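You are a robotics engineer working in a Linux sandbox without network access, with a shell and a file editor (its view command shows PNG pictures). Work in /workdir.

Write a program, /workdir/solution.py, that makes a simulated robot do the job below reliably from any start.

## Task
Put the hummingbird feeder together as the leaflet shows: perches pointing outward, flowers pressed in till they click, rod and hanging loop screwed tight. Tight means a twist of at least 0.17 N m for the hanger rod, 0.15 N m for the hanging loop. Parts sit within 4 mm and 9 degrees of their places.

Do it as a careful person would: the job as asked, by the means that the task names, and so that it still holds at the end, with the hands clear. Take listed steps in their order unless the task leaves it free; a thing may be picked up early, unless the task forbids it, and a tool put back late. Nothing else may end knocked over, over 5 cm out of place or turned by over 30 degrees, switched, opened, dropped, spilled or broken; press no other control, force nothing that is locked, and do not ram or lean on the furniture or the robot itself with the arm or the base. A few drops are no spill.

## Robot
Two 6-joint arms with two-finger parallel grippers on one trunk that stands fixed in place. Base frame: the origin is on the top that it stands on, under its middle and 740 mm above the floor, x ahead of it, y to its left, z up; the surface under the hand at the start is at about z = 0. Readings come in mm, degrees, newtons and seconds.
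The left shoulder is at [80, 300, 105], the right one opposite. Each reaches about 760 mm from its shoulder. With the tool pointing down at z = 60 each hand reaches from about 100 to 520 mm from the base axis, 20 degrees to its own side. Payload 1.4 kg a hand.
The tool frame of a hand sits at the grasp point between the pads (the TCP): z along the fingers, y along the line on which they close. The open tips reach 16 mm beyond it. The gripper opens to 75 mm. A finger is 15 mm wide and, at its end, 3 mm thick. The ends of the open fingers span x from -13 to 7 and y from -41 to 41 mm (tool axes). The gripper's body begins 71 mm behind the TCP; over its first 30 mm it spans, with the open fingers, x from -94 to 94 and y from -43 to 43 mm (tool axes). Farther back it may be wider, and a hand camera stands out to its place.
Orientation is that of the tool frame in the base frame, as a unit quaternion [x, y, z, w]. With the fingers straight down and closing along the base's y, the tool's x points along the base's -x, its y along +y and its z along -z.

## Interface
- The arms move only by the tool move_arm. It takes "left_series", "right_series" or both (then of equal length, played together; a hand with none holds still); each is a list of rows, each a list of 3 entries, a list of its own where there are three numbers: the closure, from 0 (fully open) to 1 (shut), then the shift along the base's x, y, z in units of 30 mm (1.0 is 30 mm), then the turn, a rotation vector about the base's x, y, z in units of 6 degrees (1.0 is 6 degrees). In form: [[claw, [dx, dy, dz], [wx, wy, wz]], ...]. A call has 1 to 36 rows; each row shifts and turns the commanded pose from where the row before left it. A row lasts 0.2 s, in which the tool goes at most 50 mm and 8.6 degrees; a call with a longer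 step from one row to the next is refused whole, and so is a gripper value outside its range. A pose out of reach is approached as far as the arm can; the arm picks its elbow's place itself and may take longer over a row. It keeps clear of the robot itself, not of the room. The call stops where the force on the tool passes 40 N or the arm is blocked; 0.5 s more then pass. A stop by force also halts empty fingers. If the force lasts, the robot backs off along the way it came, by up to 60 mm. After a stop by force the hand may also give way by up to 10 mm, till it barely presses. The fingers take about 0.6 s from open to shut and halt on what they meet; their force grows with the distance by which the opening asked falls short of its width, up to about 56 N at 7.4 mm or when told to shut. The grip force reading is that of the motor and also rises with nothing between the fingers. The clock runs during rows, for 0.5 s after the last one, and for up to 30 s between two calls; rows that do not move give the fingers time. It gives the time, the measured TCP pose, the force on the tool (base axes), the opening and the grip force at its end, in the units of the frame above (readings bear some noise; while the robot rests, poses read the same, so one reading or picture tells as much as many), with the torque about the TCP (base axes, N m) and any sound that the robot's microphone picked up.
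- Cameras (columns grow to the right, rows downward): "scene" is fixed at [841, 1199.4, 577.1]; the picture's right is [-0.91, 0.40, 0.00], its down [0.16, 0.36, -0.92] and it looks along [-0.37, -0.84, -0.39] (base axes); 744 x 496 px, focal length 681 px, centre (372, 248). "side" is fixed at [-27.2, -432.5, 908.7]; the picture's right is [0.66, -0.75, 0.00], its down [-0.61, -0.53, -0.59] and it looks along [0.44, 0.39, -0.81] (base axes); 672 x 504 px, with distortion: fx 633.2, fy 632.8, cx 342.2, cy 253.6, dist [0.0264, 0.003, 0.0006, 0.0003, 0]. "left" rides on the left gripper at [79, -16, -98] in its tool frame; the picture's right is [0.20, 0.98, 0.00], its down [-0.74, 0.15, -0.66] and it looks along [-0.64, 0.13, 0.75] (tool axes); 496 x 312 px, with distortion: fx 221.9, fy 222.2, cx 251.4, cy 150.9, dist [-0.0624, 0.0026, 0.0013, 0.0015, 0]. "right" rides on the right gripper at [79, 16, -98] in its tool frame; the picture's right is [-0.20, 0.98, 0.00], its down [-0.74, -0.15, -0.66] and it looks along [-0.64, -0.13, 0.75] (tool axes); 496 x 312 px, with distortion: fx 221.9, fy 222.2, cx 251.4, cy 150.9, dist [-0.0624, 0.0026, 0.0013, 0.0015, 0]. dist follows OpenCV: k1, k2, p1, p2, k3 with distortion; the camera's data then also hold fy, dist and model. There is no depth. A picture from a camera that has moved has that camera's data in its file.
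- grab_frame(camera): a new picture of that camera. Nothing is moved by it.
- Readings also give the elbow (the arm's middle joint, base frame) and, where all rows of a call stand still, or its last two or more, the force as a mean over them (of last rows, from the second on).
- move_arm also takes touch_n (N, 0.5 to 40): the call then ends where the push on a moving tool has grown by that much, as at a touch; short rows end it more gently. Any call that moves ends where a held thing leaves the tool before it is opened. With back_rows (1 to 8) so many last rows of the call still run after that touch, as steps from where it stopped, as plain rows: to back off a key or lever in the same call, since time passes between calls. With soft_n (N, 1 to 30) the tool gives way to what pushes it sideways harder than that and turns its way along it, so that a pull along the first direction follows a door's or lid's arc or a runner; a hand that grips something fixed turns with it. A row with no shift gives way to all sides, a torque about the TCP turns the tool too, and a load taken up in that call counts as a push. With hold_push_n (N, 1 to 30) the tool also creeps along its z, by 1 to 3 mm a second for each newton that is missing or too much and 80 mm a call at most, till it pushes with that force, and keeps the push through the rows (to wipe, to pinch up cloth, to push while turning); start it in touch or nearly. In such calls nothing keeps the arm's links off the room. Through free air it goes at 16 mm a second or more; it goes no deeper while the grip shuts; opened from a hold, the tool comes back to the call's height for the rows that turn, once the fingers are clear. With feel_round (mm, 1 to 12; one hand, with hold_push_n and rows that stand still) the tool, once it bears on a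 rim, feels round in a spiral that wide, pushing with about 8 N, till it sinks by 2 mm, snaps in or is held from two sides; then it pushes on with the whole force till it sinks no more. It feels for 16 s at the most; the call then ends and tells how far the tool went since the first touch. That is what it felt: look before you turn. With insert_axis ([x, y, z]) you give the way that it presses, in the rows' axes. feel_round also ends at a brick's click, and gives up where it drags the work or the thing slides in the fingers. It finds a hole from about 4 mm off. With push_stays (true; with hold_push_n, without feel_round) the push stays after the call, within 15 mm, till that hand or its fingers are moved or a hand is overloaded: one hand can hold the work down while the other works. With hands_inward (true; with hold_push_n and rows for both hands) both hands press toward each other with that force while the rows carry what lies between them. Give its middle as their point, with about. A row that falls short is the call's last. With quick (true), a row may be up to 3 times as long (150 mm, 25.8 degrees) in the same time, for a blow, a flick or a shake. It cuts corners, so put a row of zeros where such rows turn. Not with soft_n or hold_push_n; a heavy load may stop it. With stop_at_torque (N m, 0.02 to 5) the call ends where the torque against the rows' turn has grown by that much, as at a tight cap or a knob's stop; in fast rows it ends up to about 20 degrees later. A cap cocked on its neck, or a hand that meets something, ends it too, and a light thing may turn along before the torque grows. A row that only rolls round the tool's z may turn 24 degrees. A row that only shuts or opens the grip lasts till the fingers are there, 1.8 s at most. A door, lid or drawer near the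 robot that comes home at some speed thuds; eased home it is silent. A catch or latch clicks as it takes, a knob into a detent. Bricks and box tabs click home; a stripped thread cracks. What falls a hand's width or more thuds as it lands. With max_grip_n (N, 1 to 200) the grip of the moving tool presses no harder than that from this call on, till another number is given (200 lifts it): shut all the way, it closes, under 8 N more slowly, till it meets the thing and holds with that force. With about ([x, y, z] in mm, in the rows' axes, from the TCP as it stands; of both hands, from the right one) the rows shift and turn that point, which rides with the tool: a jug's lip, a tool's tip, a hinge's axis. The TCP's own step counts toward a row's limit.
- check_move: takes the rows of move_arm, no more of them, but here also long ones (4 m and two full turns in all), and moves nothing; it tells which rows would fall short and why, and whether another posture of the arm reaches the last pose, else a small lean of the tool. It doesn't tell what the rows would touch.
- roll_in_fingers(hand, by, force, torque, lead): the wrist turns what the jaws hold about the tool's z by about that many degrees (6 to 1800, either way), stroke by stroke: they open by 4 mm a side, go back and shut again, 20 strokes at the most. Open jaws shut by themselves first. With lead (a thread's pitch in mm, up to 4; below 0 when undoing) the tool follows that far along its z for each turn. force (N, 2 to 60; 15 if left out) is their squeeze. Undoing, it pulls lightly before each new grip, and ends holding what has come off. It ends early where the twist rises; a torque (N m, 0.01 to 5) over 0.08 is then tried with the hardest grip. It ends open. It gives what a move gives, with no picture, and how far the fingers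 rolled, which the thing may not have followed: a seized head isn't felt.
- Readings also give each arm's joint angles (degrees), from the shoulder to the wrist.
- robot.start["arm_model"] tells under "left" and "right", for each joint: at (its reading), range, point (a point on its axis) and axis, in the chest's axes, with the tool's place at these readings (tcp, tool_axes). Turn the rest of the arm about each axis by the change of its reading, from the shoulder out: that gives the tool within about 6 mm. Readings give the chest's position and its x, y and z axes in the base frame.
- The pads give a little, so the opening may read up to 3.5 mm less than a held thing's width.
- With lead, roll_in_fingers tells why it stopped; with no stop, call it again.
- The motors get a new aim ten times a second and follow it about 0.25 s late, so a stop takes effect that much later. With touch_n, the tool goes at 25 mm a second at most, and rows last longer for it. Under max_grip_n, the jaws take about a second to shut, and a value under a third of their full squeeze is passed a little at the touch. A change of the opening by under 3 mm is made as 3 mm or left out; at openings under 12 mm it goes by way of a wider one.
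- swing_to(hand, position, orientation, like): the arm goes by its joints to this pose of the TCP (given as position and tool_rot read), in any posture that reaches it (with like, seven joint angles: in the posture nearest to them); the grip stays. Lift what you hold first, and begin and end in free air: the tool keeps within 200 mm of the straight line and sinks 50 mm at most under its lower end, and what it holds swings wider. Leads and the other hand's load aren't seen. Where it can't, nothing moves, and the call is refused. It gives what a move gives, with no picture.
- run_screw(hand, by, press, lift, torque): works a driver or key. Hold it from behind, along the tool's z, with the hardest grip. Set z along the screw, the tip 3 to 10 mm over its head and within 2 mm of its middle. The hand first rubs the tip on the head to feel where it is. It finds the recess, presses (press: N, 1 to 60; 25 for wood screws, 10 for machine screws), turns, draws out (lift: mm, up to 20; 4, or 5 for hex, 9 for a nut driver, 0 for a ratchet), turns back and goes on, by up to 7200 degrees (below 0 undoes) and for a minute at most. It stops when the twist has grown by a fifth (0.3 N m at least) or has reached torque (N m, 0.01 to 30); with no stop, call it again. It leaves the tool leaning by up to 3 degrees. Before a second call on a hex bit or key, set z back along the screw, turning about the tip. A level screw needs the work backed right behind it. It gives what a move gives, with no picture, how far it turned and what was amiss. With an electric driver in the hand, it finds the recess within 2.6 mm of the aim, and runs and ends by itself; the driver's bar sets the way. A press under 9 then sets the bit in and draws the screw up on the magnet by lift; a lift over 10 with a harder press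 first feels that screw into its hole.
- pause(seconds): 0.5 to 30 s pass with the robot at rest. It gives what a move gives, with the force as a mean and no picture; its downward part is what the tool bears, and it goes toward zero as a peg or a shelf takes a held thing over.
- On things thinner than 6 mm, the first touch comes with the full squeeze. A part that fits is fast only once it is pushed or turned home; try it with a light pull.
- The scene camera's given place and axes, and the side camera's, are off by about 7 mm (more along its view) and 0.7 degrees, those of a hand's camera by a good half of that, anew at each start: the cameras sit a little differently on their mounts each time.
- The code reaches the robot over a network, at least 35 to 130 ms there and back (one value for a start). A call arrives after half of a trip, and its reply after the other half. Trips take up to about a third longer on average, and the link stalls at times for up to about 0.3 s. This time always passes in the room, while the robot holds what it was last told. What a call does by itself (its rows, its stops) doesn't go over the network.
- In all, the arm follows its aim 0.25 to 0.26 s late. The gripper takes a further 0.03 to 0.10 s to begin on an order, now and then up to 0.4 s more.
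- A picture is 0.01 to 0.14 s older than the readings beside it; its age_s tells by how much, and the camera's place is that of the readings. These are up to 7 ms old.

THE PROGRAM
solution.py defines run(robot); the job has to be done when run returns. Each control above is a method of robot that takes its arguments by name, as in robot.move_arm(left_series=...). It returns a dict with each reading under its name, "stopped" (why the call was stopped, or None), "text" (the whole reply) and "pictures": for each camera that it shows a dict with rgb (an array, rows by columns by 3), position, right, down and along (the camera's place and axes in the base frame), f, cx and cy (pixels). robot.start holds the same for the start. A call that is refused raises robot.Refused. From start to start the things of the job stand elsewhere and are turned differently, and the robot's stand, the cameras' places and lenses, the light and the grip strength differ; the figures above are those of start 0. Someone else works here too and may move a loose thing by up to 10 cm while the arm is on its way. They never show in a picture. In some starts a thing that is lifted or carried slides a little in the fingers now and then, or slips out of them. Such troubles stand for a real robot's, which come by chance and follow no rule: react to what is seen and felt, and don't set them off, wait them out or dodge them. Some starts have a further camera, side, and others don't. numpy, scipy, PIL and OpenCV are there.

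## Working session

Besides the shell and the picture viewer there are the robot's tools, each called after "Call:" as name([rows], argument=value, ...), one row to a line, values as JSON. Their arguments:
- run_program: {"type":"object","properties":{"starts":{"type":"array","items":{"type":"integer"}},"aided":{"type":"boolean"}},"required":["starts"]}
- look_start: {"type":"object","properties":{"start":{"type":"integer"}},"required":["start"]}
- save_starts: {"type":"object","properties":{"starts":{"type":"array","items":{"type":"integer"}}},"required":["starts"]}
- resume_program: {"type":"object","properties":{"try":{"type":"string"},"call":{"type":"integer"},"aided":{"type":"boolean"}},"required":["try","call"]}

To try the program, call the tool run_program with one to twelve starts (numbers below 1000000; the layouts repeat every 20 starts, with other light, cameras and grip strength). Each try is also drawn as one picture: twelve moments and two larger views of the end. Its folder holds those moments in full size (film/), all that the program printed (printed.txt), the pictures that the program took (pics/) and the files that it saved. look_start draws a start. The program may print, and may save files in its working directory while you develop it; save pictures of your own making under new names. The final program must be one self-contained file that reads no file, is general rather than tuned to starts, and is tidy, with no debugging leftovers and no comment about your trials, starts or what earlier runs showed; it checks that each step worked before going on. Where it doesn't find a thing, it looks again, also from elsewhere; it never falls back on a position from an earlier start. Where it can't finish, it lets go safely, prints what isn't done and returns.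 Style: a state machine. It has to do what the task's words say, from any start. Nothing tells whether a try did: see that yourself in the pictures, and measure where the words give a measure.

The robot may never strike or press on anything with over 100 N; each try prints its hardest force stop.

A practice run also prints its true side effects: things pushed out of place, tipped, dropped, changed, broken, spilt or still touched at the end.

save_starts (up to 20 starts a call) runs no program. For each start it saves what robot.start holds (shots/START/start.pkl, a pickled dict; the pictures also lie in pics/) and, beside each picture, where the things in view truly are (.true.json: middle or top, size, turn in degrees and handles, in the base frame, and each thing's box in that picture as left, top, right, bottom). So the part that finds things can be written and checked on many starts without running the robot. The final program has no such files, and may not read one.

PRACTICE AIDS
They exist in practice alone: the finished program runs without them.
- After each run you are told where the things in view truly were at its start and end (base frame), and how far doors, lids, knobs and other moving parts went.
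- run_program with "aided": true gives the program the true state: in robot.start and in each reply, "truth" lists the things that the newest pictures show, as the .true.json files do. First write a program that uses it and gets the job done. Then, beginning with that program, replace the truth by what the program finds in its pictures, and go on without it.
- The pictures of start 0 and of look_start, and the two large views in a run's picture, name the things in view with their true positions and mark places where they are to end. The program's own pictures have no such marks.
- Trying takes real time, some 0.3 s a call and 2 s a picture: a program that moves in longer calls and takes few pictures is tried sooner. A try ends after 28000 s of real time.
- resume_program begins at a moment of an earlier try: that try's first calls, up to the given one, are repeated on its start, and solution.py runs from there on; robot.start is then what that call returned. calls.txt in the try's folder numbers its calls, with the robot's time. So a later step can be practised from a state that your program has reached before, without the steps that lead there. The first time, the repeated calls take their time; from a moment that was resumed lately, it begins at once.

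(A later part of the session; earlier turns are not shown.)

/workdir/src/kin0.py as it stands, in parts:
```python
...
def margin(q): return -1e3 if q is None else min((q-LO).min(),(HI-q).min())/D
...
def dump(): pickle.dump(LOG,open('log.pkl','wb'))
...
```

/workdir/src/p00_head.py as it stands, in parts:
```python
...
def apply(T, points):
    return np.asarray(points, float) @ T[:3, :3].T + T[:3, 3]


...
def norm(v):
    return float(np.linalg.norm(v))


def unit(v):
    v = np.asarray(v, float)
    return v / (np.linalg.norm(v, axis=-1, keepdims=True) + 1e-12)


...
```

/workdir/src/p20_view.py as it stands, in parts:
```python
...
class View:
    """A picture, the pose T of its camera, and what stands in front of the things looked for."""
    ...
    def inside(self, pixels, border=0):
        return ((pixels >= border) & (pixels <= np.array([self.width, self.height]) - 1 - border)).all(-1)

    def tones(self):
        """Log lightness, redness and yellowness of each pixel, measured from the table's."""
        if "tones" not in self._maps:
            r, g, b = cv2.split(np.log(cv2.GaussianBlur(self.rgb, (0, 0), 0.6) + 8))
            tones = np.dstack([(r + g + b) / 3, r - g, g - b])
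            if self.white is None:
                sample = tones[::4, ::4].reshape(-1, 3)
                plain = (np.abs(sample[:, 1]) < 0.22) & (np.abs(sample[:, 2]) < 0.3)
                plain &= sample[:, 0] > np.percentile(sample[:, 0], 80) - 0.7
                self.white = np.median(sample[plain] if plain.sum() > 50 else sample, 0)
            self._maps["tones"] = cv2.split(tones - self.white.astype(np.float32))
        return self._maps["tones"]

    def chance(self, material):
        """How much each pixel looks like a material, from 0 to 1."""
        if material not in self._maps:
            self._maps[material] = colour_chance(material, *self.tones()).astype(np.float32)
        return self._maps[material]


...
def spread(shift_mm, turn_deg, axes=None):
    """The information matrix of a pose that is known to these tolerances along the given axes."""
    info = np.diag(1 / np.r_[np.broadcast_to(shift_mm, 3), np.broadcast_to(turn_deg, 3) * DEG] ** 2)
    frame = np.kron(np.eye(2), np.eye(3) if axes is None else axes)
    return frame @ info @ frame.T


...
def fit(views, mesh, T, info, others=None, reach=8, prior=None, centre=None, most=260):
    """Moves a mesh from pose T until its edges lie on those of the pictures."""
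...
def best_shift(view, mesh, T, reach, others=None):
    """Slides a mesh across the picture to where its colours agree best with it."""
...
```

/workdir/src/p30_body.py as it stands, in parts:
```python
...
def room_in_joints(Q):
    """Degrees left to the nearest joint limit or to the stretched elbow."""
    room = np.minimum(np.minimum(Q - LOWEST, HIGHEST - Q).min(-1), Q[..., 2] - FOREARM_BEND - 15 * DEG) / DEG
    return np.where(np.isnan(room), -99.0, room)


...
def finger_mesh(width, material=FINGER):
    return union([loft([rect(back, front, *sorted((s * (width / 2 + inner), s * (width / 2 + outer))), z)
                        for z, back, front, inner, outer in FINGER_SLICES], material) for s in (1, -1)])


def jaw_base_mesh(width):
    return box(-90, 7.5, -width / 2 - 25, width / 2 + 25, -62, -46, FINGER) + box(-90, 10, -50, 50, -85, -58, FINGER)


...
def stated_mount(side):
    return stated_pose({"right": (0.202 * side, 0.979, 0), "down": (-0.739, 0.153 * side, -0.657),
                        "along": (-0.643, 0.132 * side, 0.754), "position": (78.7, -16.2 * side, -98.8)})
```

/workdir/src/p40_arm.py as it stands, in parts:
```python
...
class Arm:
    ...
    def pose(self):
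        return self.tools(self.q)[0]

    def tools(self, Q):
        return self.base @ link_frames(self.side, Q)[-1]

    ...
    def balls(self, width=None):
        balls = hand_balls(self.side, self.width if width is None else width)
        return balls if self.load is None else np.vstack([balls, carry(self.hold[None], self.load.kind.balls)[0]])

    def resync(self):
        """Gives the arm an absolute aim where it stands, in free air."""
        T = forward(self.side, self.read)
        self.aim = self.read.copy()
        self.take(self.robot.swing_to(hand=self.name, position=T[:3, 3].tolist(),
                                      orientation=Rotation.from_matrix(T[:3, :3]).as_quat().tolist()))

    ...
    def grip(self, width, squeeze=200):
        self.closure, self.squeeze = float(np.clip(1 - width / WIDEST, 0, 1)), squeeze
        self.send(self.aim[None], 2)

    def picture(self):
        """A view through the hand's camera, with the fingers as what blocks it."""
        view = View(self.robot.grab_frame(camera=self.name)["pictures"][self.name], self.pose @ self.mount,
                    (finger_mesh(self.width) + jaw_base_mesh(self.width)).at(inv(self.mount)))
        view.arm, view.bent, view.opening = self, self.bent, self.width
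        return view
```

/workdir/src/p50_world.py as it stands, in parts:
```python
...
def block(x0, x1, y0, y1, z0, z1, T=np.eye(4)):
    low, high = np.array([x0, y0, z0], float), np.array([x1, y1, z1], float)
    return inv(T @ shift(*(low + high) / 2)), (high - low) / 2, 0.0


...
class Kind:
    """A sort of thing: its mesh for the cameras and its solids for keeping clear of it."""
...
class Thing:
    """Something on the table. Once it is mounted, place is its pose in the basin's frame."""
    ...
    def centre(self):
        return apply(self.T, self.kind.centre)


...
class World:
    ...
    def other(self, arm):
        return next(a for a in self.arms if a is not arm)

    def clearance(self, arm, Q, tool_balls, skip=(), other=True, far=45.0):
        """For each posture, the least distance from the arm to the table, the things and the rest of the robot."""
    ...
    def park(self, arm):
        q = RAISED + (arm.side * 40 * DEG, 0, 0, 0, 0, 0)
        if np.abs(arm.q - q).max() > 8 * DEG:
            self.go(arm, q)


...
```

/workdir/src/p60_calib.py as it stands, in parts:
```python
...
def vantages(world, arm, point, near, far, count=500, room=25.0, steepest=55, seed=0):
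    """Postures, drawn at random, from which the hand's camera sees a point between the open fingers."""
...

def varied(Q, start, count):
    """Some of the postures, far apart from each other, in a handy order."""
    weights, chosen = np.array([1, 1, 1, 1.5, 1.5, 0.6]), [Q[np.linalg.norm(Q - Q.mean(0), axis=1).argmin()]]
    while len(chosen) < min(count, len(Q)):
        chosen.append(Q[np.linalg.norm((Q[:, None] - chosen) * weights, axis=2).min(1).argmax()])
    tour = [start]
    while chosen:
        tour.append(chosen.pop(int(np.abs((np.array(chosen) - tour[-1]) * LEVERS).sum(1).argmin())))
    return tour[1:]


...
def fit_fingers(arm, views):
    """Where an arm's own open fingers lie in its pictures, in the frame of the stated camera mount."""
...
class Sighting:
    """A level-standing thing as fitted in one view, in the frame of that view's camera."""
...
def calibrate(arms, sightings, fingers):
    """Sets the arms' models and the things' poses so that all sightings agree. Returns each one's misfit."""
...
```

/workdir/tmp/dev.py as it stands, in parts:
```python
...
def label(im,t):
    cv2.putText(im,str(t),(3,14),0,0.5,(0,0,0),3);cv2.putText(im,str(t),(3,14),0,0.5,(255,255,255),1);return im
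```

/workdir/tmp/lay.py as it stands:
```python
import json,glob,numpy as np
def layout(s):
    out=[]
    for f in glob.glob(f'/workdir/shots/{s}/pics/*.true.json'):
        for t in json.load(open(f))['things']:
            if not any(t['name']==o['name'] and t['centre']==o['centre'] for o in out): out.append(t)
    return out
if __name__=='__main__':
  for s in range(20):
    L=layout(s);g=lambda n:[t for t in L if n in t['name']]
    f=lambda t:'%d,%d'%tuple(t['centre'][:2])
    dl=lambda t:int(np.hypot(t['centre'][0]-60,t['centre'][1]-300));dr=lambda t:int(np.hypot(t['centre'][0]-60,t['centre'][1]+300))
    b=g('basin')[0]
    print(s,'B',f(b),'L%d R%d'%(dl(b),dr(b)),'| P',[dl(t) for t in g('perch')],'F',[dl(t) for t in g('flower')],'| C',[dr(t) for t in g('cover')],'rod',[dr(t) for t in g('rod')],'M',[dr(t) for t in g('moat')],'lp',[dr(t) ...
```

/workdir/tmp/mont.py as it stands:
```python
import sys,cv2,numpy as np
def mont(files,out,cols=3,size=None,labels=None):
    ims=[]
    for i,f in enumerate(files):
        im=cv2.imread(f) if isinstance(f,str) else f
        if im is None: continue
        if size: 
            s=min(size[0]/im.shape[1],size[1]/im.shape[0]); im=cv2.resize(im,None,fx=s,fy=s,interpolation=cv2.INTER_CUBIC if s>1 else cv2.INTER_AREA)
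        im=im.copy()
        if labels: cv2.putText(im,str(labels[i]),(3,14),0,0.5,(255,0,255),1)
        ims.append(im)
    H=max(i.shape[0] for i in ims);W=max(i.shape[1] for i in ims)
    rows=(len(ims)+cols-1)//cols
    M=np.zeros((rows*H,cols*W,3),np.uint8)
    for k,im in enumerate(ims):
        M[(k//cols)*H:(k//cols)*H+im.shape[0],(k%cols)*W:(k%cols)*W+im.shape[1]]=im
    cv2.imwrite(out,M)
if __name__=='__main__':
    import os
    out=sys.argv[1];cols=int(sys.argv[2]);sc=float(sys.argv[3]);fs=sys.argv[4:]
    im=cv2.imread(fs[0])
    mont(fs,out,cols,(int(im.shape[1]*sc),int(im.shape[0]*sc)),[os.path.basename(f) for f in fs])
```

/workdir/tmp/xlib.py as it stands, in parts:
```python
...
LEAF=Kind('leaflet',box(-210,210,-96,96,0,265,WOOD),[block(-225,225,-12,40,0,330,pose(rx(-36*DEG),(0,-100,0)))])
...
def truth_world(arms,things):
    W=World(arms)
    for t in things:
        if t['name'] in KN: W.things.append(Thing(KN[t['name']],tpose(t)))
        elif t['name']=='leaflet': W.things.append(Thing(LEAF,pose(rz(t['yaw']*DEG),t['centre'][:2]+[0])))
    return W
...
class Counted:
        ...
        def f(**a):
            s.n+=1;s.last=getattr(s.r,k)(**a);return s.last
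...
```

View /workdir/runs/019_start6/film.png

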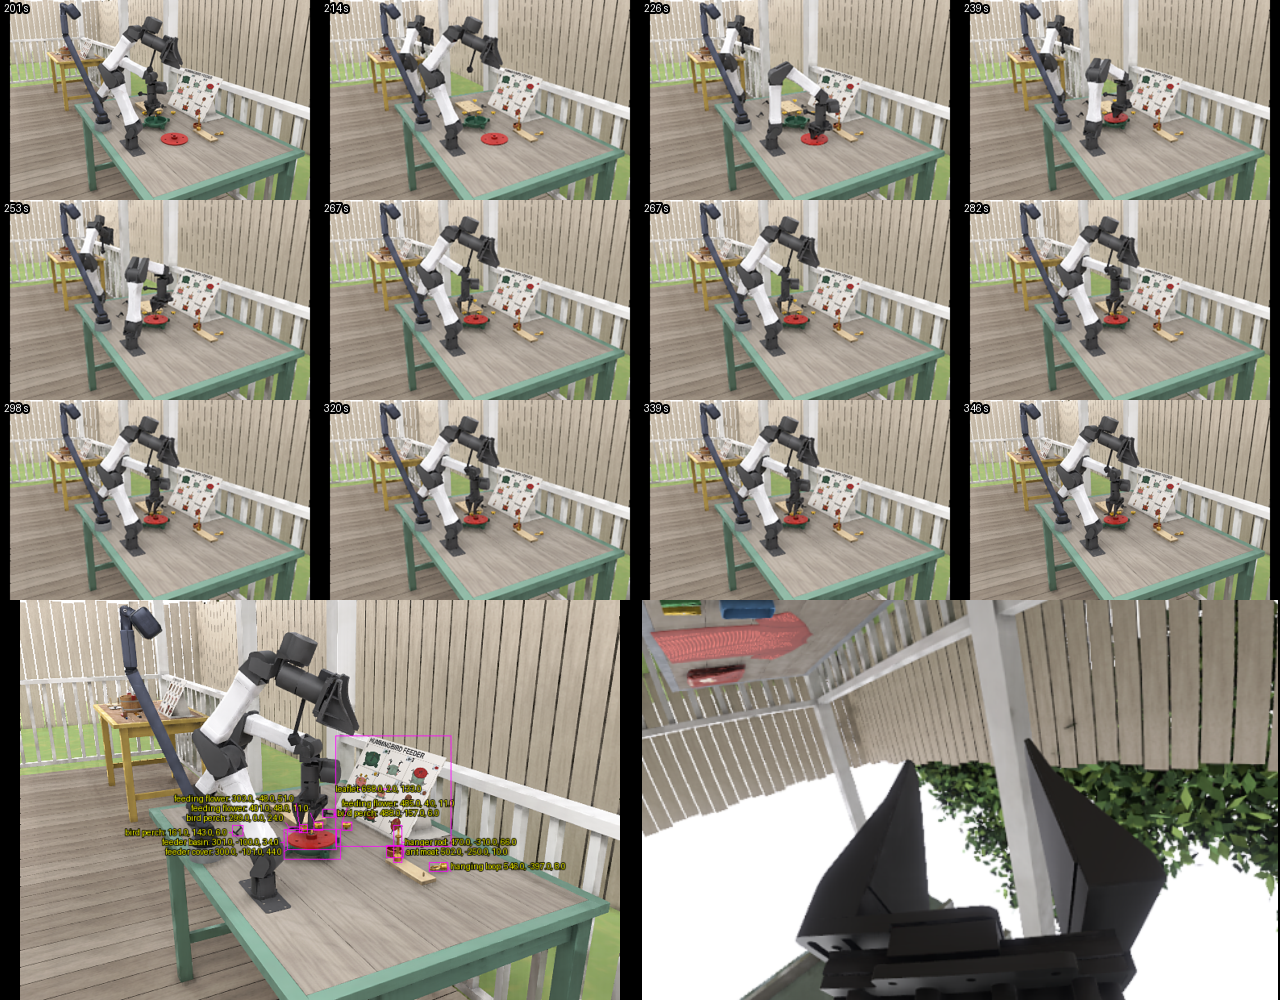

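```bash
cd /workdir; head -12 runs/019_start6/printed.txt; ls runs/019_start6/pics | grep png | tr '\n' ' '; python3 - <<'EOF'
import sys;sys.path.insert(0,'tmp')
from dev import *
fs=sorted(glob.glob('runs/019_start6/pics/*left.png'))
ims=[label(cv2.resize(cv2.imread(f)[60:240,140:380],None,fx=2,fy=2,interpolation=cv2.INTER_CUBIC),f[-12:]) for f in fs[1:6]+fs[-5:-2]]
mont(ims,'tmp/a.png',4)
EOF
```

```text
grasp 3 0.2 1.3 [ 0.  0. -1.] [ 0. -0. -1.] [-0.79 -0.61  0.  ]
d [-2.71 -3.16  7.7   0.98  0.27 -0.17]
grip p [-1.7  -0.42 -2.22] r [ 0.22 -0.05  0.13] F [0.6 0.7 4.5] M [ 0.06 -0.02 -0.07] w 29.6  30.5
hold [ 0.7   0.29  0.69 -0.94  0.4  -1.43] [-0.09 -0.18 -1.73]
h rel [ 1.5  3.1 22.3] [ 1.3 -2.2 -0.1] rd [ 1.5  3.1 22.3] F [-2.6  3.5 -1.3] [([305.0, -47.0, 55.0], -70.0, 2)] 
0 rel [ 0.2  0.3 17.7] [ 0.8 -1.1 -0.3] rd [ 0.7 -0.1 17.5] F [ 2.7 -1.2 10.3] [([302.0, -47.0, 51.0], -70.0, 1)] 
1 rel [-1.  -0.7 18.5] [ 0.3 -0.8 -0.2] rd [-1.  -0.4 17.1] F [ 2.3 -1.  10.3] [([301.0, -46.0, 51.0], -70.0, 1)] 
2 rel [-1.4 -0.4 18.2] [ 1.3 -1.1 -0.2] rd [-1.2 -0.6 17. ] F [ 2.2 -0.6 10.1] [([301.0, -46.0, 51.0], -70.0, 1)] 
3 rel [ 0.3 -0.1 18.1] [ 0.4 -0.7 -0.2] rd [ 0.5  0.  17.3] F [ 2.5 -1.   8.3] [([302.0, -47.0, 51.0], -70.0, 1)] 
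4 rel [-0.2  0.3 18.4] [ 1.1 -1.4 -0.9] rd [-0.3 -0.2 17.1] F [1.6 0.1 8.7] [([302.0, -46.0, 51.0], -70.0, 1)] 
5 rel [-0.9 -0.  18.3] [ 1.  -1.5  0.1] rd [-1.  -0.4 17. ] F [ 2.9 -1.2  9.9] [([301.0, -46.0, 51.0], -70.0, 2)] 
6 rel [ 0.4  0.9 17.8] [ 1.5 -1.7  0.2] rd [ 0.5  0.2 17. ] F [ 2.4 -1.3  9.9] [([302.0, -47.0, 51.0], -69.0, 2)] 
160_left.png 166_left.png 168_left.png 171_left.png 175_left.png 178_left.png 181_left.png 184_left.png 188_left.png 191_left.png 194_left.png 196_left.png 198_left.png 200_left.png 203_left.png 205_left.png 207_left.png 210_left.png 212_left.png 214_left.png 
```

View /workdir/tmp/a.png

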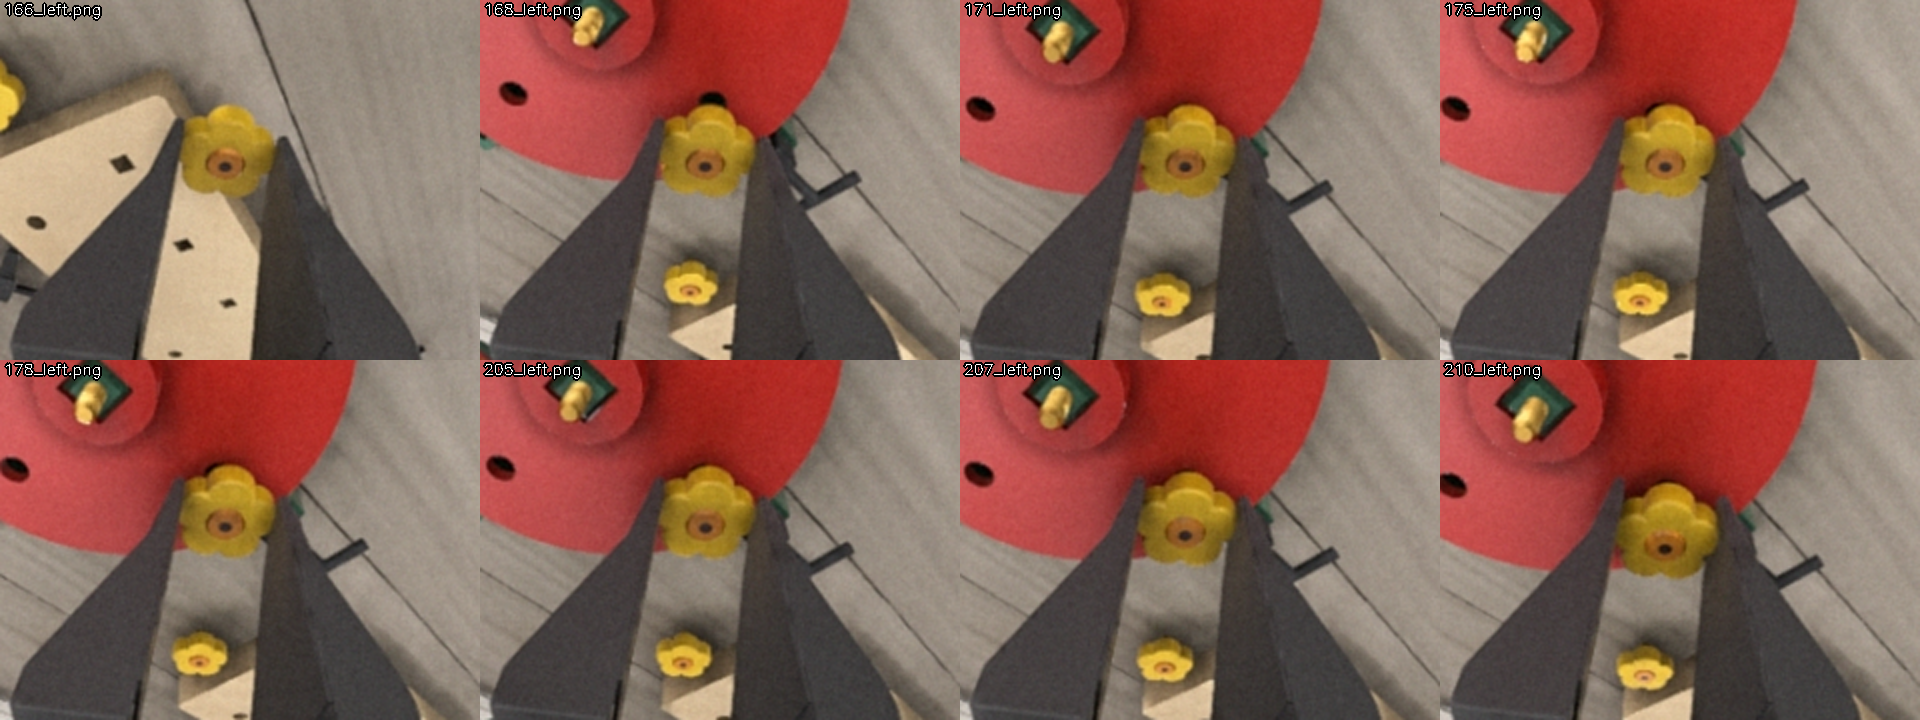

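```bash
cd /workdir; cat runs/019_start6/pics/160_left.json; ls runs/019_start6/pics | head; cat tmp/shapes.py | head -70; python3 - <<'EOF'
import sys;sys.path.insert(0,'tmp')
from xlib import *
def pic(f):
    d=json.load(open(f[:-4]+'.json'));d['rgb']=cv2.imread(f)[:,:,::-1];return d
d=pic('runs/019_start6/pics/160_left.png');print({k:v for k,v in d.items() if k!='rgb'})
ims=[]
for n,c in ((160,None),(166,None)):
    im=cv2.imread(f'runs/019_start6/pics/{n}_left.png');v=View(pic(f'runs/019_start6/pics/{n}_left.png'))
    m=(v.chance(YELLOW)>.5).astype(np.uint8);k,lab,stt,cen=cv2.connectedComponentsWithStats(m);j=1+np.argmax(stt[1:,4]);x,y=cen[j].astype(int)
    ims.append(cv2.resize(im[y-40:y+40,x-40:x+40],None,fx=9,fy=9,interpolation=cv2.INTER_CUBIC))
mont(ims,'tmp/a.png',2)
EOF
```

```text
{"position": [273.8, 10.3, 159.8], "right": [-0.8998, 0.4358, 0.0209], "down": [0.3395, 0.6693, 0.6609], "along": [0.274, 0.6018, -0.7502], "f": 221.9, "cx": 251.4, "cy": 150.9, "fy": 222.2, "dist": [-0.0624, 0.0026, 0.0013, 0.0015, 0], "model": "radial", "age_s": 0.044}160_left.json
160_left.png
166_left.json
166_left.png
168_left.json
168_left.png
171_left.json
171_left.png
175_left.json
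175_left.png
from dev import *
def basin(p):
    bowl=lathe([(p['r0'],0),(p['ro'],p['z1']),(p['ro'],p['h']),(p['ri'],p['h']),(p['rf'],p['zf'])],GREEN,48)
    w=p['lw']/2
    lug=loft([rect(66,p['lx'],-w,w,p['lz0']),rect(66,p['lx'],-w,w,p['lz']),rect(p['sx']-p['s']/2,p['sx']+p['s']/2,-p['s']/2,p['s']/2,p['lz']),rect(p['sx']-p['s']/2,p['sx']+p['s']/2,-p['s']/2,p['s']/2,p['lz']-12)],GREEN)
    post=box(-p['pw']/2,p['pw']/2,-p['pw']/2,p['pw']/2,2,p['pz'],GREEN)
    return bowl+fourfold(lug)+post+lathe([(p['sr'],p['pz']-1),(p['sr'],p['top']-.8),(p['sr']-.8,p['top'])],BRASS,12)
BASIN=dict(r0=66,z1=8,ro=73,h=32,ri=65,rf=65,zf=5,lw=20,lx=95,lz0=0,lz=24,sx=85,s=9,pw=14,pz=54,sr=3,top=68)
def cover(p):
    m=loft([circle(p['r'],0,48),circle(p['r'],p['t'],48),circle(p['hr'],p['t'],48),circle(p['hr'],p['h'],48),square(p['s'],p['h'],48),square(p['s'],0,48)],RED,True)
    return m+fourfold(lathe([(p['fr'],p['t']-.5),(p['fr'],p['t']+.03)],HOLE,12).at(shift(p['fx'])))
COVER=dict(r=74.5,t=5,hr=14,h=20,s=14,fr=4,fx=50)
def flower(p):
    a=np.radians(np.arange(40)*9.);d=wrap(a,2*np.pi/5)
    r=p['c']*np.cos(d)+np.sqrt(p['r']**2-(p['c']*np.sin(d))**2)
    ring=lambda z:np.c_[r*np.cos(a),r*np.sin(a),0*a+z]
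    return loft([ring(p['z0']),ring(p['z1'])],YELLOW)+lathe([(p['tr'],0),(p['sr'],p['tz']),(p['sr'],p['z0']+1)],YELLOW,16)+lathe([(p['er'],p['z1']-1),(p['er'],p['top'])],ORANGE,16)
FLOWER=dict(c=8.5,r=7,z0=12,z1=20,tr=2.5,tz=3,sr=4,er=6,top=21)
def perch(p):
    sq=lambda s,z:rect(-s/2,s/2,-s/2,s/2,z)
    m=loft([sq(p['tip'],0),sq(p['peg'],p['tz']),sq(p['peg'],p['z0']+1)],BLACK)+box(-p['bx']/2,p['bx']/2,-p['by']/2,p['by']/2,p['z0'],p['top'],BLACK)
    m=m+lathe([(p['ar'],0),(p['ar'],p['L'])],BLACK,12).at(pose(ry(np.pi/2),(0,0,p['az'])))
    return m+lathe([(p['br'],-p['w']),(p['br'],p['w'])],BLACK,12).at(pose(rx(np.pi/2),(p['L'],0,p['az'])))
PERCH=dict(tip=6.5,peg=8,tz=3,z0=16,bx=13,by=13,top=31,ar=2.5,L=33,az=22,br=2.5,w=21)
def moat(p): return lathe([(p['r'],0),(p['r'],p['h']),(p['ri'],p['h']),(p['ri'],p['f']),(p['tr'],p['f']),(p['tr'],p['th']),(p['hr'],p['th']),(p['hr'],0)],COPPER,32,True)
MOAT=dict(r=25,h=20,ri=22,f=3,tr=7,th=20,hr=3.4)
def rod(p): return lathe([(p['br'],0),(p['br'],p['bz']),(p['r'],p['cz']),(p['r'],p['f0']),(p['fr'],p['f0']),(p['fr'],p['f1']),(p['tr'],p['f1']),(p['tr'],p['top'])],BRASS,20)
ROD=dict(br=12,bz=16,r=4,cz=22,f0=72,fr=8,f1=75,tr=3,top=107)
def loop(p):
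    m=lathe([(p['hr'],10),(p['hr'],0),(p['br'],0),(p['br'],p['bz']),(p['nr'],p['cz'])],BRASS,20)
    a=np.arange(10)*2*np.pi/10
    return m+lathe(list(zip(p['R']+p['r']*np.cos(a),p['r']*np.sin(a))),BRASS,20,True).at(pose(rx(np.pi/2),(0,0,p['z'])))
LOOP=dict(hr=3.2,br=10,bz=16,nr=4,cz=21,R=14,r=3,z=34)
def calibrate(make,p,views,Ts,fixed=(),rounds=6,sig=2.0,reach0=8):
    p=dict(p);p0=dict(p);keys=[k for k in p if k not in fixed];Ts=list(Ts)
    for it in range(rounds):
        m=make(p);dV=[(make({**p,k:p[k]+.01}).V-m.V)/.01 for k in keys]
        n=len(keys);H=np.eye(n)/sig**2;g=np.array([p0[k]-p[k] for k in keys])/sig**2;sc=[];res=[]
        for i,v in enumerate(views):
            f=fit([v],m,Ts[i],spread(10,8),reach=reach0 if it<2 else 4);T=Ts[i]=f.T;sc.append(f.score)
            o=Outline(v,m,T,None,600)
            if len(o.point)<10: continue
            blur=max(0.7,3*.7**it)
            off,J=pixel_jacobian(v,T,o,T[:3,3]);miss,w=match(edge_candidates(v,o,6),off,blur)
            Jp=np.stack([(((d[o.edge[:,0]]*(1-o.t)+d[o.edge[:,1]]*o.t)@T[:3,:3].T)*J[:,:3]).sum(1) for d in dV],1)
            res.append(np.sqrt((w*miss**2).sum()/w.sum()));w=w*min(o.spacing/4,1)/(.7*blur)**2
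            A=J.T@(J*w[:,None])+spread(10,8);B=J.T@(Jp*w[:,None]);Ai=np.linalg.inv(A)
            H+=Jp.T@(Jp*w[:,None])-B.T@Ai@B;g+=Jp.T@(w*miss)-B.T@Ai@(J.T@(w*miss))
        st=np.linalg.solve(H,g)
        for k,d in zip(keys,st):p[k]+=d
    sd=np.sqrt(np.diag(np.linalg.inv(H)))
    print(' '.join('%s=%.2f(%.2f)'%(k,p[k],s) for k,s in zip(keys,sd)));print(np.array(sc),np.array(res))
    return p,Ts
{'position': [273.8, 10.3, 159.8], 'right': [-0.8998, 0.4358, 0.0209], 'down': [0.3395, 0.6693, 0.6609], 'along': [0.274, 0.6018, -0.7502], 'f': 221.9, 'cx': 251.4, 'cy': 150.9, 'fy': 222.2, 'dist': [-0.0624, 0.0026, 0.0013, 0.0015, 0], 'model': 'radial', 'age_s': 0.044}
```

View /workdir/tmp/a.png

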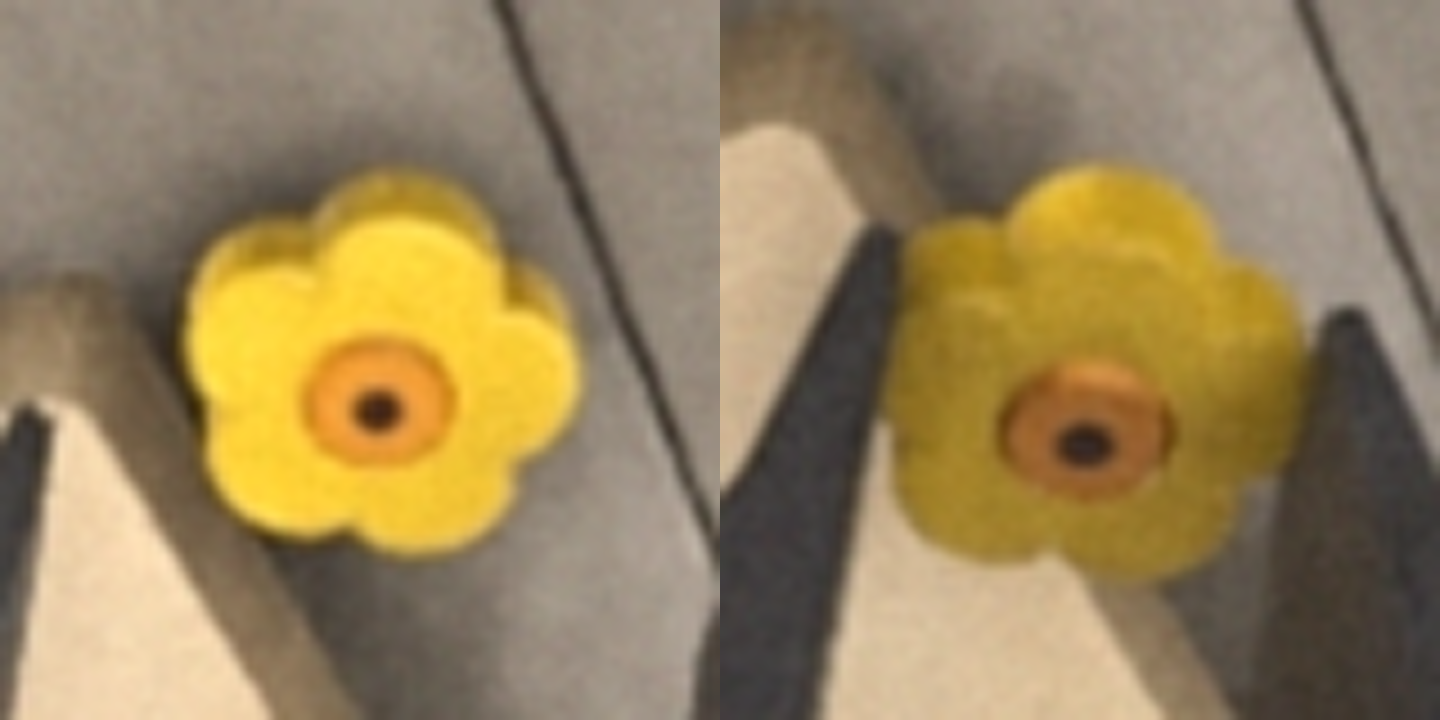

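```bash
cd /workdir
python3 - <<'EOF'
s=open('/workdir/src/p60_calib.py').read()
s=s.replace('''def varied(''','''def finger_shadow(arm):
    """The pixels of a hand's camera that its own open gripper covers, with a margin."""
    view = View(arm.robot.start["pictures"][arm.name], stated_mount(arm.side))
    return view, cv2.dilate(view.silhouette(finger_mesh(WIDEST) + jaw_base_mesh(WIDEST)), np.ones((17, 17), np.uint8)) > 0


def lookouts(world, arm, spots, count, seed=0):
    """High postures from which the hand's camera gets several good looks at each of some spots."""
    random = np.random.default_rng(seed)
    Q = random.uniform(np.array([-75, -40, 25, 20, -70, -112]) * DEG, np.array([75, 60, 120, 82, 70, 112]) * DEG, (12000, 6))
    cameras = arm.tools(Q) @ arm.mount
    Q = Q[(cameras[:, 2, 2] < -0.72) & (np.abs(cameras[:, 2, 3] - 340) < 110) & (room_in_joints(Q) > 5)][:500]
    Q = Q[world.clearance(arm, Q, arm.balls()) >= 35]
    view, shadow = finger_shadow(arm)
    quality = []
    for camera in arm.tools(Q) @ arm.mount:
        P = apply(inv(camera), spots)
        pixels, sight = view.pixels(P), spots - camera[:3, 3]
        seen = view.inside(pixels, 18) & (P[:, 2] > 0.6 * np.linalg.norm(P, axis=1))
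        seen[seen] = ~shadow[tuple(pixels[seen, ::-1].astype(int).T)]
        quality.append(seen * np.minimum(330 / np.linalg.norm(P, axis=1), 1) ** 2 * np.clip(-2.5 * unit(sight)[:, 2] - 0.8, 0, 1))
    chosen, wanted = [], np.ones(len(spots))
    while len(chosen) < min(count, len(Q)):
        apart = np.min([np.linalg.norm(Q - q, axis=1) for q in chosen] + [np.ones(len(Q))], 0)
        best = int(np.argmax(quality @ wanted * apart))
        chosen.append(Q[best])
        wanted = wanted * (1 - 0.7 * quality[best])
    return tour(arm.q, chosen)


def tour(start, postures):
    """Postures in a handy order."""
    order, left = [start], list(postures)
    while left:
        order.append(left.pop(int(np.abs((np.array(left) - order[-1]) * LEVERS).sum(1).argmin())))
    return order[1:]


def varied(''')
s=s.replace('''    tour = [start]
    while chosen:
        tour.append(chosen.pop(int(np.abs((np.array(chosen) - tour[-1]) * LEVERS).sum(1).argmin())))
    return tour[1:]
''','''    return tour(start, chosen)
''')
open('/workdir/src/p60_calib.py','w').write(s)
s=open('/workdir/src/p20_view.py').read()
s=s.replace('''    def tones(self):''','''    def silhouette(self, mesh):
        """The pixels that a mesh covers."""
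        P = apply(inv(self.T), mesh.V)
        mask = np.zeros((self.height, self.width), np.uint8)
        for corners in np.round(self.pixels(P) * 16).astype(np.int32)[mesh.F[(P[mesh.F, 2] > 10).all(1)]]:
            cv2.fillConvexPoly(mask, corners, 1, cv2.LINE_8, 4)
        return mask

    def tones(self):''')
open('/workdir/src/p20_view.py','w').write(s)
EOF
cat >> tmp/xlib.py <<'EOF'
UNSEEN=Kind('unseen',box(100,900,-700,700,0,300,WOOD),[block(100,900,-700,700,0,130),block(0,300,-700,700,0,340,pose(ry(35*DEG),(485,0,0)))])
TABLE_SPOTS=np.array([(x,y,10.) for x in range(80,641,40) for y in range(-600,641,40)])
def do_survey(W,n=6):
    things=W.things;W.things=[Thing(UNSEEN,np.eye(4))];vs=[]
    for arm in W.arms: arm.resync()
    for arm in W.arms: W.park(arm)
    for arm in W.arms:
        spots=TABLE_SPOTS[np.hypot(TABLE_SPOTS[:,0]-60,TABLE_SPOTS[:,1]-300*arm.side)<660]
        for q in lookouts(W,arm,spots,n): W.go(arm,q);vs.append(keep(arm.picture(),W,'survey'))
        W.park(arm)
    W.things=things;return vs
VLOG=[]
def keep(v,W,tag):
    VLOG.append(dict(tag=tag,side=v.arm.side,bent=v.bent,opening=v.opening,other=W.other(v.arm).bent,pic=dict(rgb=v.rgb.astype(np.uint8),f=v.focal[0],fy=v.focal[1],cx=v.centre[0]+.5,cy=v.centre[1]+.5,dist=v.dist)));return v
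EOF
cat > solution.py <<'EOF'
import sys;sys.path.insert(0,'/workdir/tmp')
from xlib import *
def run(robot):
    robot=Counted(robot)
    arms=[Arm(robot,'left'),Arm(robot,'right')];S=int(os.getcwd().split('start')[-1]);W=truth_world(arms,layout(S%20));B=W.all(BASIN)[0]
    if not W.all(LEAF): W.things.append(Thing(LEAF,pose(rz(-np.pi/2),(600,0,0))))
    t0=time.time();do_survey(W);print('survey',robot.last['clock'],time.time()-t0)
    Ss=[];F={}
    for arm in W.arms:
        vs=[]
        for q in varied(vantages(W,arm,B.centre,200,340,1500,40),arm.q,8):
            W.go(arm,q);v=keep(arm.picture(),W,'basin');vs.append(v)
            f=fit([v],BASIN.mesh,best_shift(v,BASIN.mesh,B.T,36),spread(25,8),reach=16,most=400)
            if f.score>.55: Ss.append(Sighting(v,B,f))
        F[arm]=fit_fingers(arm,vs);W.park(arm)
    print(calibrate(W.arms,Ss,F).round(1))
    for arm in W.arms:
        mine=[t for t in W.things if t.kind is not LEAF and (t.kind is BASIN or np.sign(t.centre[1]+30)==arm.side)]
        for t in mine:
            Q=vantages(W,arm,t.centre,125,200,3000,30,60)
            if len(Q):
                for q in varied(Q,arm.q,3 if t.kind in(PERCH,FLOWER) else 7): W.go(arm,q);keep(arm.picture(),W,t.kind.name)
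        W.park(arm)
    pickle.dump((VLOG,[(a.base,a.offsets,a.mount) for a in arms]),open('v.pkl','wb'));print(len(VLOG))
EOF
```

```text
(no output)
```

Call:
run_program(starts=[0,3,12], aided=true)

```text
start 0: the program crashed; ended at 2 s after 2 calls; force stops 0; side effects: none; picture: runs/020_start0/film.png
truly, at the start (base frame, mm): feeder basin middle [428.0, 37.0, 34.0], turned -9.0 degrees; feeder cover middle [224.0, -247.0, 10.0], turned -66.0 degrees; bird perch middle [593.0, 464.0, 6.0], turned 56.0 degrees; bird perch middle [498.0, 214.0, 6.0], turned 81.0 degrees; bird perch middle [168.0, 180.0, 6.0], turned 112.0 degrees; bird perch middle [178.0, 259.0, 6.0], turned 154.0 degrees; ant moat middle [504.0, -377.0, 16.0], turned 89.0 degrees; feeding flower middle [265.0, 126.0, 11.0], turned -150.0 degrees; feeding flower middle [234.0, 53.0, 11.0], turned -84.0 degrees; feeding flower middle [502.0, 318.0, 11.0], turned -155.0 degrees; feeding flower middle [275.0, 313.0, 11.0], turned -56.0 degrees; hanger rod middle [470.0, -210.0, 66.0], turned -90.0 degrees; hanging loop middle [510.0, -124.0, 8.0], turned 135.0 degrees; leaflet middle [672.0, 12.0, 133.0], turned -92.0 degrees
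truly, at the end (base frame, mm): feeder basin middle [428.0, 37.0, 34.0], turned -9.0 degrees; feeder cover middle [224.0, -247.0, 10.0], turned -66.0 degrees; bird perch middle [593.0, 464.0, 6.0], turned 56.0 degrees; bird perch middle [498.0, 214.0, 6.0], turned 81.0 degrees; bird perch middle [168.0, 180.0, 6.0], turned 112.0 degrees; bird perch middle [178.0, 259.0, 6.0], turned 154.0 degrees; ant moat middle [504.0, -377.0, 16.0], turned 89.0 degrees; feeding flower middle [265.0, 126.0, 11.0], turned -150.0 degrees; feeding flower middle [234.0, 53.0, 11.0], turned -84.0 degrees; feeding flower middle [502.0, 318.0, 11.0], turned -155.0 degrees; feeding flower middle [275.0, 313.0, 11.0], turned -56.0 degrees; hanger rod middle [470.0, -210.0, 66.0], turned -90.0 degrees; hanging loop middle [510.0, -124.0, 8.0], turned 135.0 degrees; leaflet middle [672.0, 12.0, 133.0], turned -92.0 degrees
Traceback (most recent call last):
  File "solution.py", line 7, in run
    t0=time.time();do_survey(W);print('survey',robot.last['clock'],time.time()-t0)
                   ~~~~~~~~~^^^
  File "/workdir/tmp/xlib.py", line 113, in do_survey
    for arm in W.arms: W.park(arm)
                       ~~~~~~^^^^^
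  File "/workdir/src/p50_world.py", line 128, in park
    self.go(arm, q)
    ~~~~~~~^^^^^^^^
  File "/workdir/src/p50_world.py", line 123, in go
    arm.travel(self.way(arm, goal if goal.ndim == 1 else arm.reach(goal), arm.balls()))
               ~~~~~~~~^^^^^^^^^^^^^^^^^^^^^^^^^^^^^^^^^^^^^^^^^^^^^^^^^^^^^^^^^^^^^^^
  File "/workdir/src/p50_world.py", line 119, in way
    raise Trouble(f"no free way for the {arm.name} arm")
dev.Trouble: no free way for the left arm

start 3: the program crashed; ended at 2 s after 2 calls; force stops 0; side effects: none; picture: runs/020_start3/film.png
truly, at the start (base frame, mm): feeder basin middle [417.0, -127.0, 34.0], turned 173.0 degrees; feeder cover middle [297.0, -401.0, 10.0], turned 176.0 degrees; bird perch middle [156.0, 252.0, 6.0], turned -139.0 degrees; bird perch middle [172.0, 192.0, 6.0], turned 65.0 degrees; bird perch middle [333.0, 72.0, 14.0], turned -18.0 degrees; bird perch middle [224.0, -67.0, 6.0], turned 135.0 degrees; ant moat middle [529.0, -478.0, 10.0], turned 34.0 degrees; feeding flower middle [475.0, 303.0, 11.0], turned -72.0 degrees; feeding flower middle [465.0, 161.0, 11.0], turned 39.0 degrees; feeding flower middle [463.0, 59.0, 11.0], turned 14.0 degrees; feeding flower middle [217.0, 37.0, 11.0], turned -5.0 degrees; hanger rod middle [470.0, -310.0, 66.0], turned -90.0 degrees; hanging loop middle [248.0, -168.0, 8.0], turned -12.0 degrees; leaflet middle [669.0, -3.0, 133.0], turned -94.0 degrees
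truly, at the end (base frame, mm): feeder basin middle [417.0, -127.0, 34.0], turned 173.0 degrees; feeder cover middle [297.0, -401.0, 10.0], turned 176.0 degrees; bird perch middle [156.0, 252.0, 6.0], turned -139.0 degrees; bird perch middle [172.0, 192.0, 6.0], turned 65.0 degrees; bird perch middle [333.0, 72.0, 14.0], turned -18.0 degrees; bird perch middle [224.0, -67.0, 6.0], turned 135.0 degrees; ant moat middle [529.0, -478.0, 10.0], turned 34.0 degrees; feeding flower middle [475.0, 303.0, 11.0], turned -72.0 degrees; feeding flower middle [465.0, 161.0, 11.0], turned 39.0 degrees; feeding flower middle [463.0, 59.0, 11.0], turned 14.0 degrees; feeding flower middle [217.0, 37.0, 11.0], turned -5.0 degrees; hanger rod middle [470.0, -310.0, 66.0], turned -90.0 degrees; hanging loop middle [248.0, -168.0, 8.0], turned -12.0 degrees; leaflet middle [669.0, -3.0, 133.0], turned -94.0 degrees
Traceback (most recent call last):
  File "solution.py", line 7, in run
    t0=time.time();do_survey(W);print('survey',robot.last['clock'],time.time()-t0)
                   ~~~~~~~~~^^^
  File "/workdir/tmp/xlib.py", line 113, in do_survey
    for arm in W.arms: W.park(arm)
                       ~~~~~~^^^^^
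  File "/workdir/src/p50_world.py", line 128, in park
    self.go(arm, q)
    ~~~~~~~^^^^^^^^
  File "/workdir/src/p50_world.py", line 123, in go
    arm.travel(self.way(arm, goal if goal.ndim == 1 else arm.reach(goal), arm.balls()))
               ~~~~~~~~^^^^^^^^^^^^^^^^^^^^^^^^^^^^^^^^^^^^^^^^^^^^^^^^^^^^^^^^^^^^^^^
  File "/workdir/src/p50_world.py", line 119, in way
    raise Trouble(f"no free way for the {arm.name} arm")
dev.Trouble: no free way for the left arm

start 12: the program crashed; ended at 2 s after 2 calls; force stops 0; side effects: none; picture: runs/020_start12/film.png
truly, at the start (base frame, mm): feeder basin middle [349.0, 189.0, 34.0], turned 115.0 degrees; feeder cover middle [164.0, -61.0, 10.0], turned -148.0 degrees; bird perch middle [247.0, 454.0, 12.0], turned -40.0 degrees; bird perch middle [283.0, 629.0, 6.0], turned 46.0 degrees; bird perch middle [287.0, 359.0, 15.0], turned 0.0 degrees; bird perch middle [156.0, 195.0, 6.0], turned 165.0 degrees; ant moat middle [500.0, -134.0, 10.0], turned 101.0 degrees; feeding flower middle [206.0, 360.0, 11.0], turned -70.0 degrees; feeding flower middle [467.0, 387.0, 11.0], turned 121.0 degrees; feeding flower middle [455.0, 546.0, 11.0], turned 113.0 degrees; feeding flower middle [408.0, 390.0, 11.0], turned -66.0 degrees; hanger rod middle [420.0, -60.0, 66.0], turned -90.0 degrees; hanging loop middle [407.0, -150.0, 19.0], turned -34.0 degrees; leaflet middle [620.0, 158.0, 133.0], turned -87.0 degrees
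truly, at the end (base frame, mm): feeder basin middle [349.0, 189.0, 34.0], turned 115.0 degrees; feeder cover middle [164.0, -61.0, 10.0], turned -148.0 degrees; bird perch middle [247.0, 454.0, 12.0], turned -40.0 degrees; bird perch middle [283.0, 629.0, 6.0], turned 46.0 degrees; bird perch middle [287.0, 359.0, 15.0], turned 0.0 degrees; bird perch middle [156.0, 195.0, 6.0], turned 165.0 degrees; ant moat middle [500.0, -134.0, 10.0], turned 101.0 degrees; feeding flower middle [206.0, 360.0, 11.0], turned -70.0 degrees; feeding flower middle [467.0, 387.0, 11.0], turned 121.0 degrees; feeding flower middle [455.0, 546.0, 11.0], turned 113.0 degrees; feeding flower middle [408.0, 390.0, 11.0], turned -66.0 degrees; hanger rod middle [420.0, -60.0, 66.0], turned -90.0 degrees; hanging loop middle [407.0, -150.0, 19.0], turned -34.0 degrees; leaflet middle [620.0, 158.0, 133.0], turned -87.0 degrees
Traceback (most recent call last):
  File "solution.py", line 7, in run
    t0=time.time();do_survey(W);print('survey',robot.last['clock'],time.time()-t0)
                   ~~~~~~~~~^^^
  File "/workdir/tmp/xlib.py", line 113, in do_survey
    for arm in W.arms: W.park(arm)
                       ~~~~~~^^^^^
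  File "/workdir/src/p50_world.py", line 128, in park
    self.go(arm, q)
    ~~~~~~~^^^^^^^^
  File "/workdir/src/p50_world.py", line 123, in go
    arm.travel(self.way(arm, goal if goal.ndim == 1 else arm.reach(goal), arm.balls()))
               ~~~~~~~~^^^^^^^^^^^^^^^^^^^^^^^^^^^^^^^^^^^^^^^^^^^^^^^^^^^^^^^^^^^^^^^
  File "/workdir/src/p50_world.py", line 119, in way
    raise Trouble(f"no free way for the {arm.name} arm")
dev.Trouble: no free way for the left arm
```

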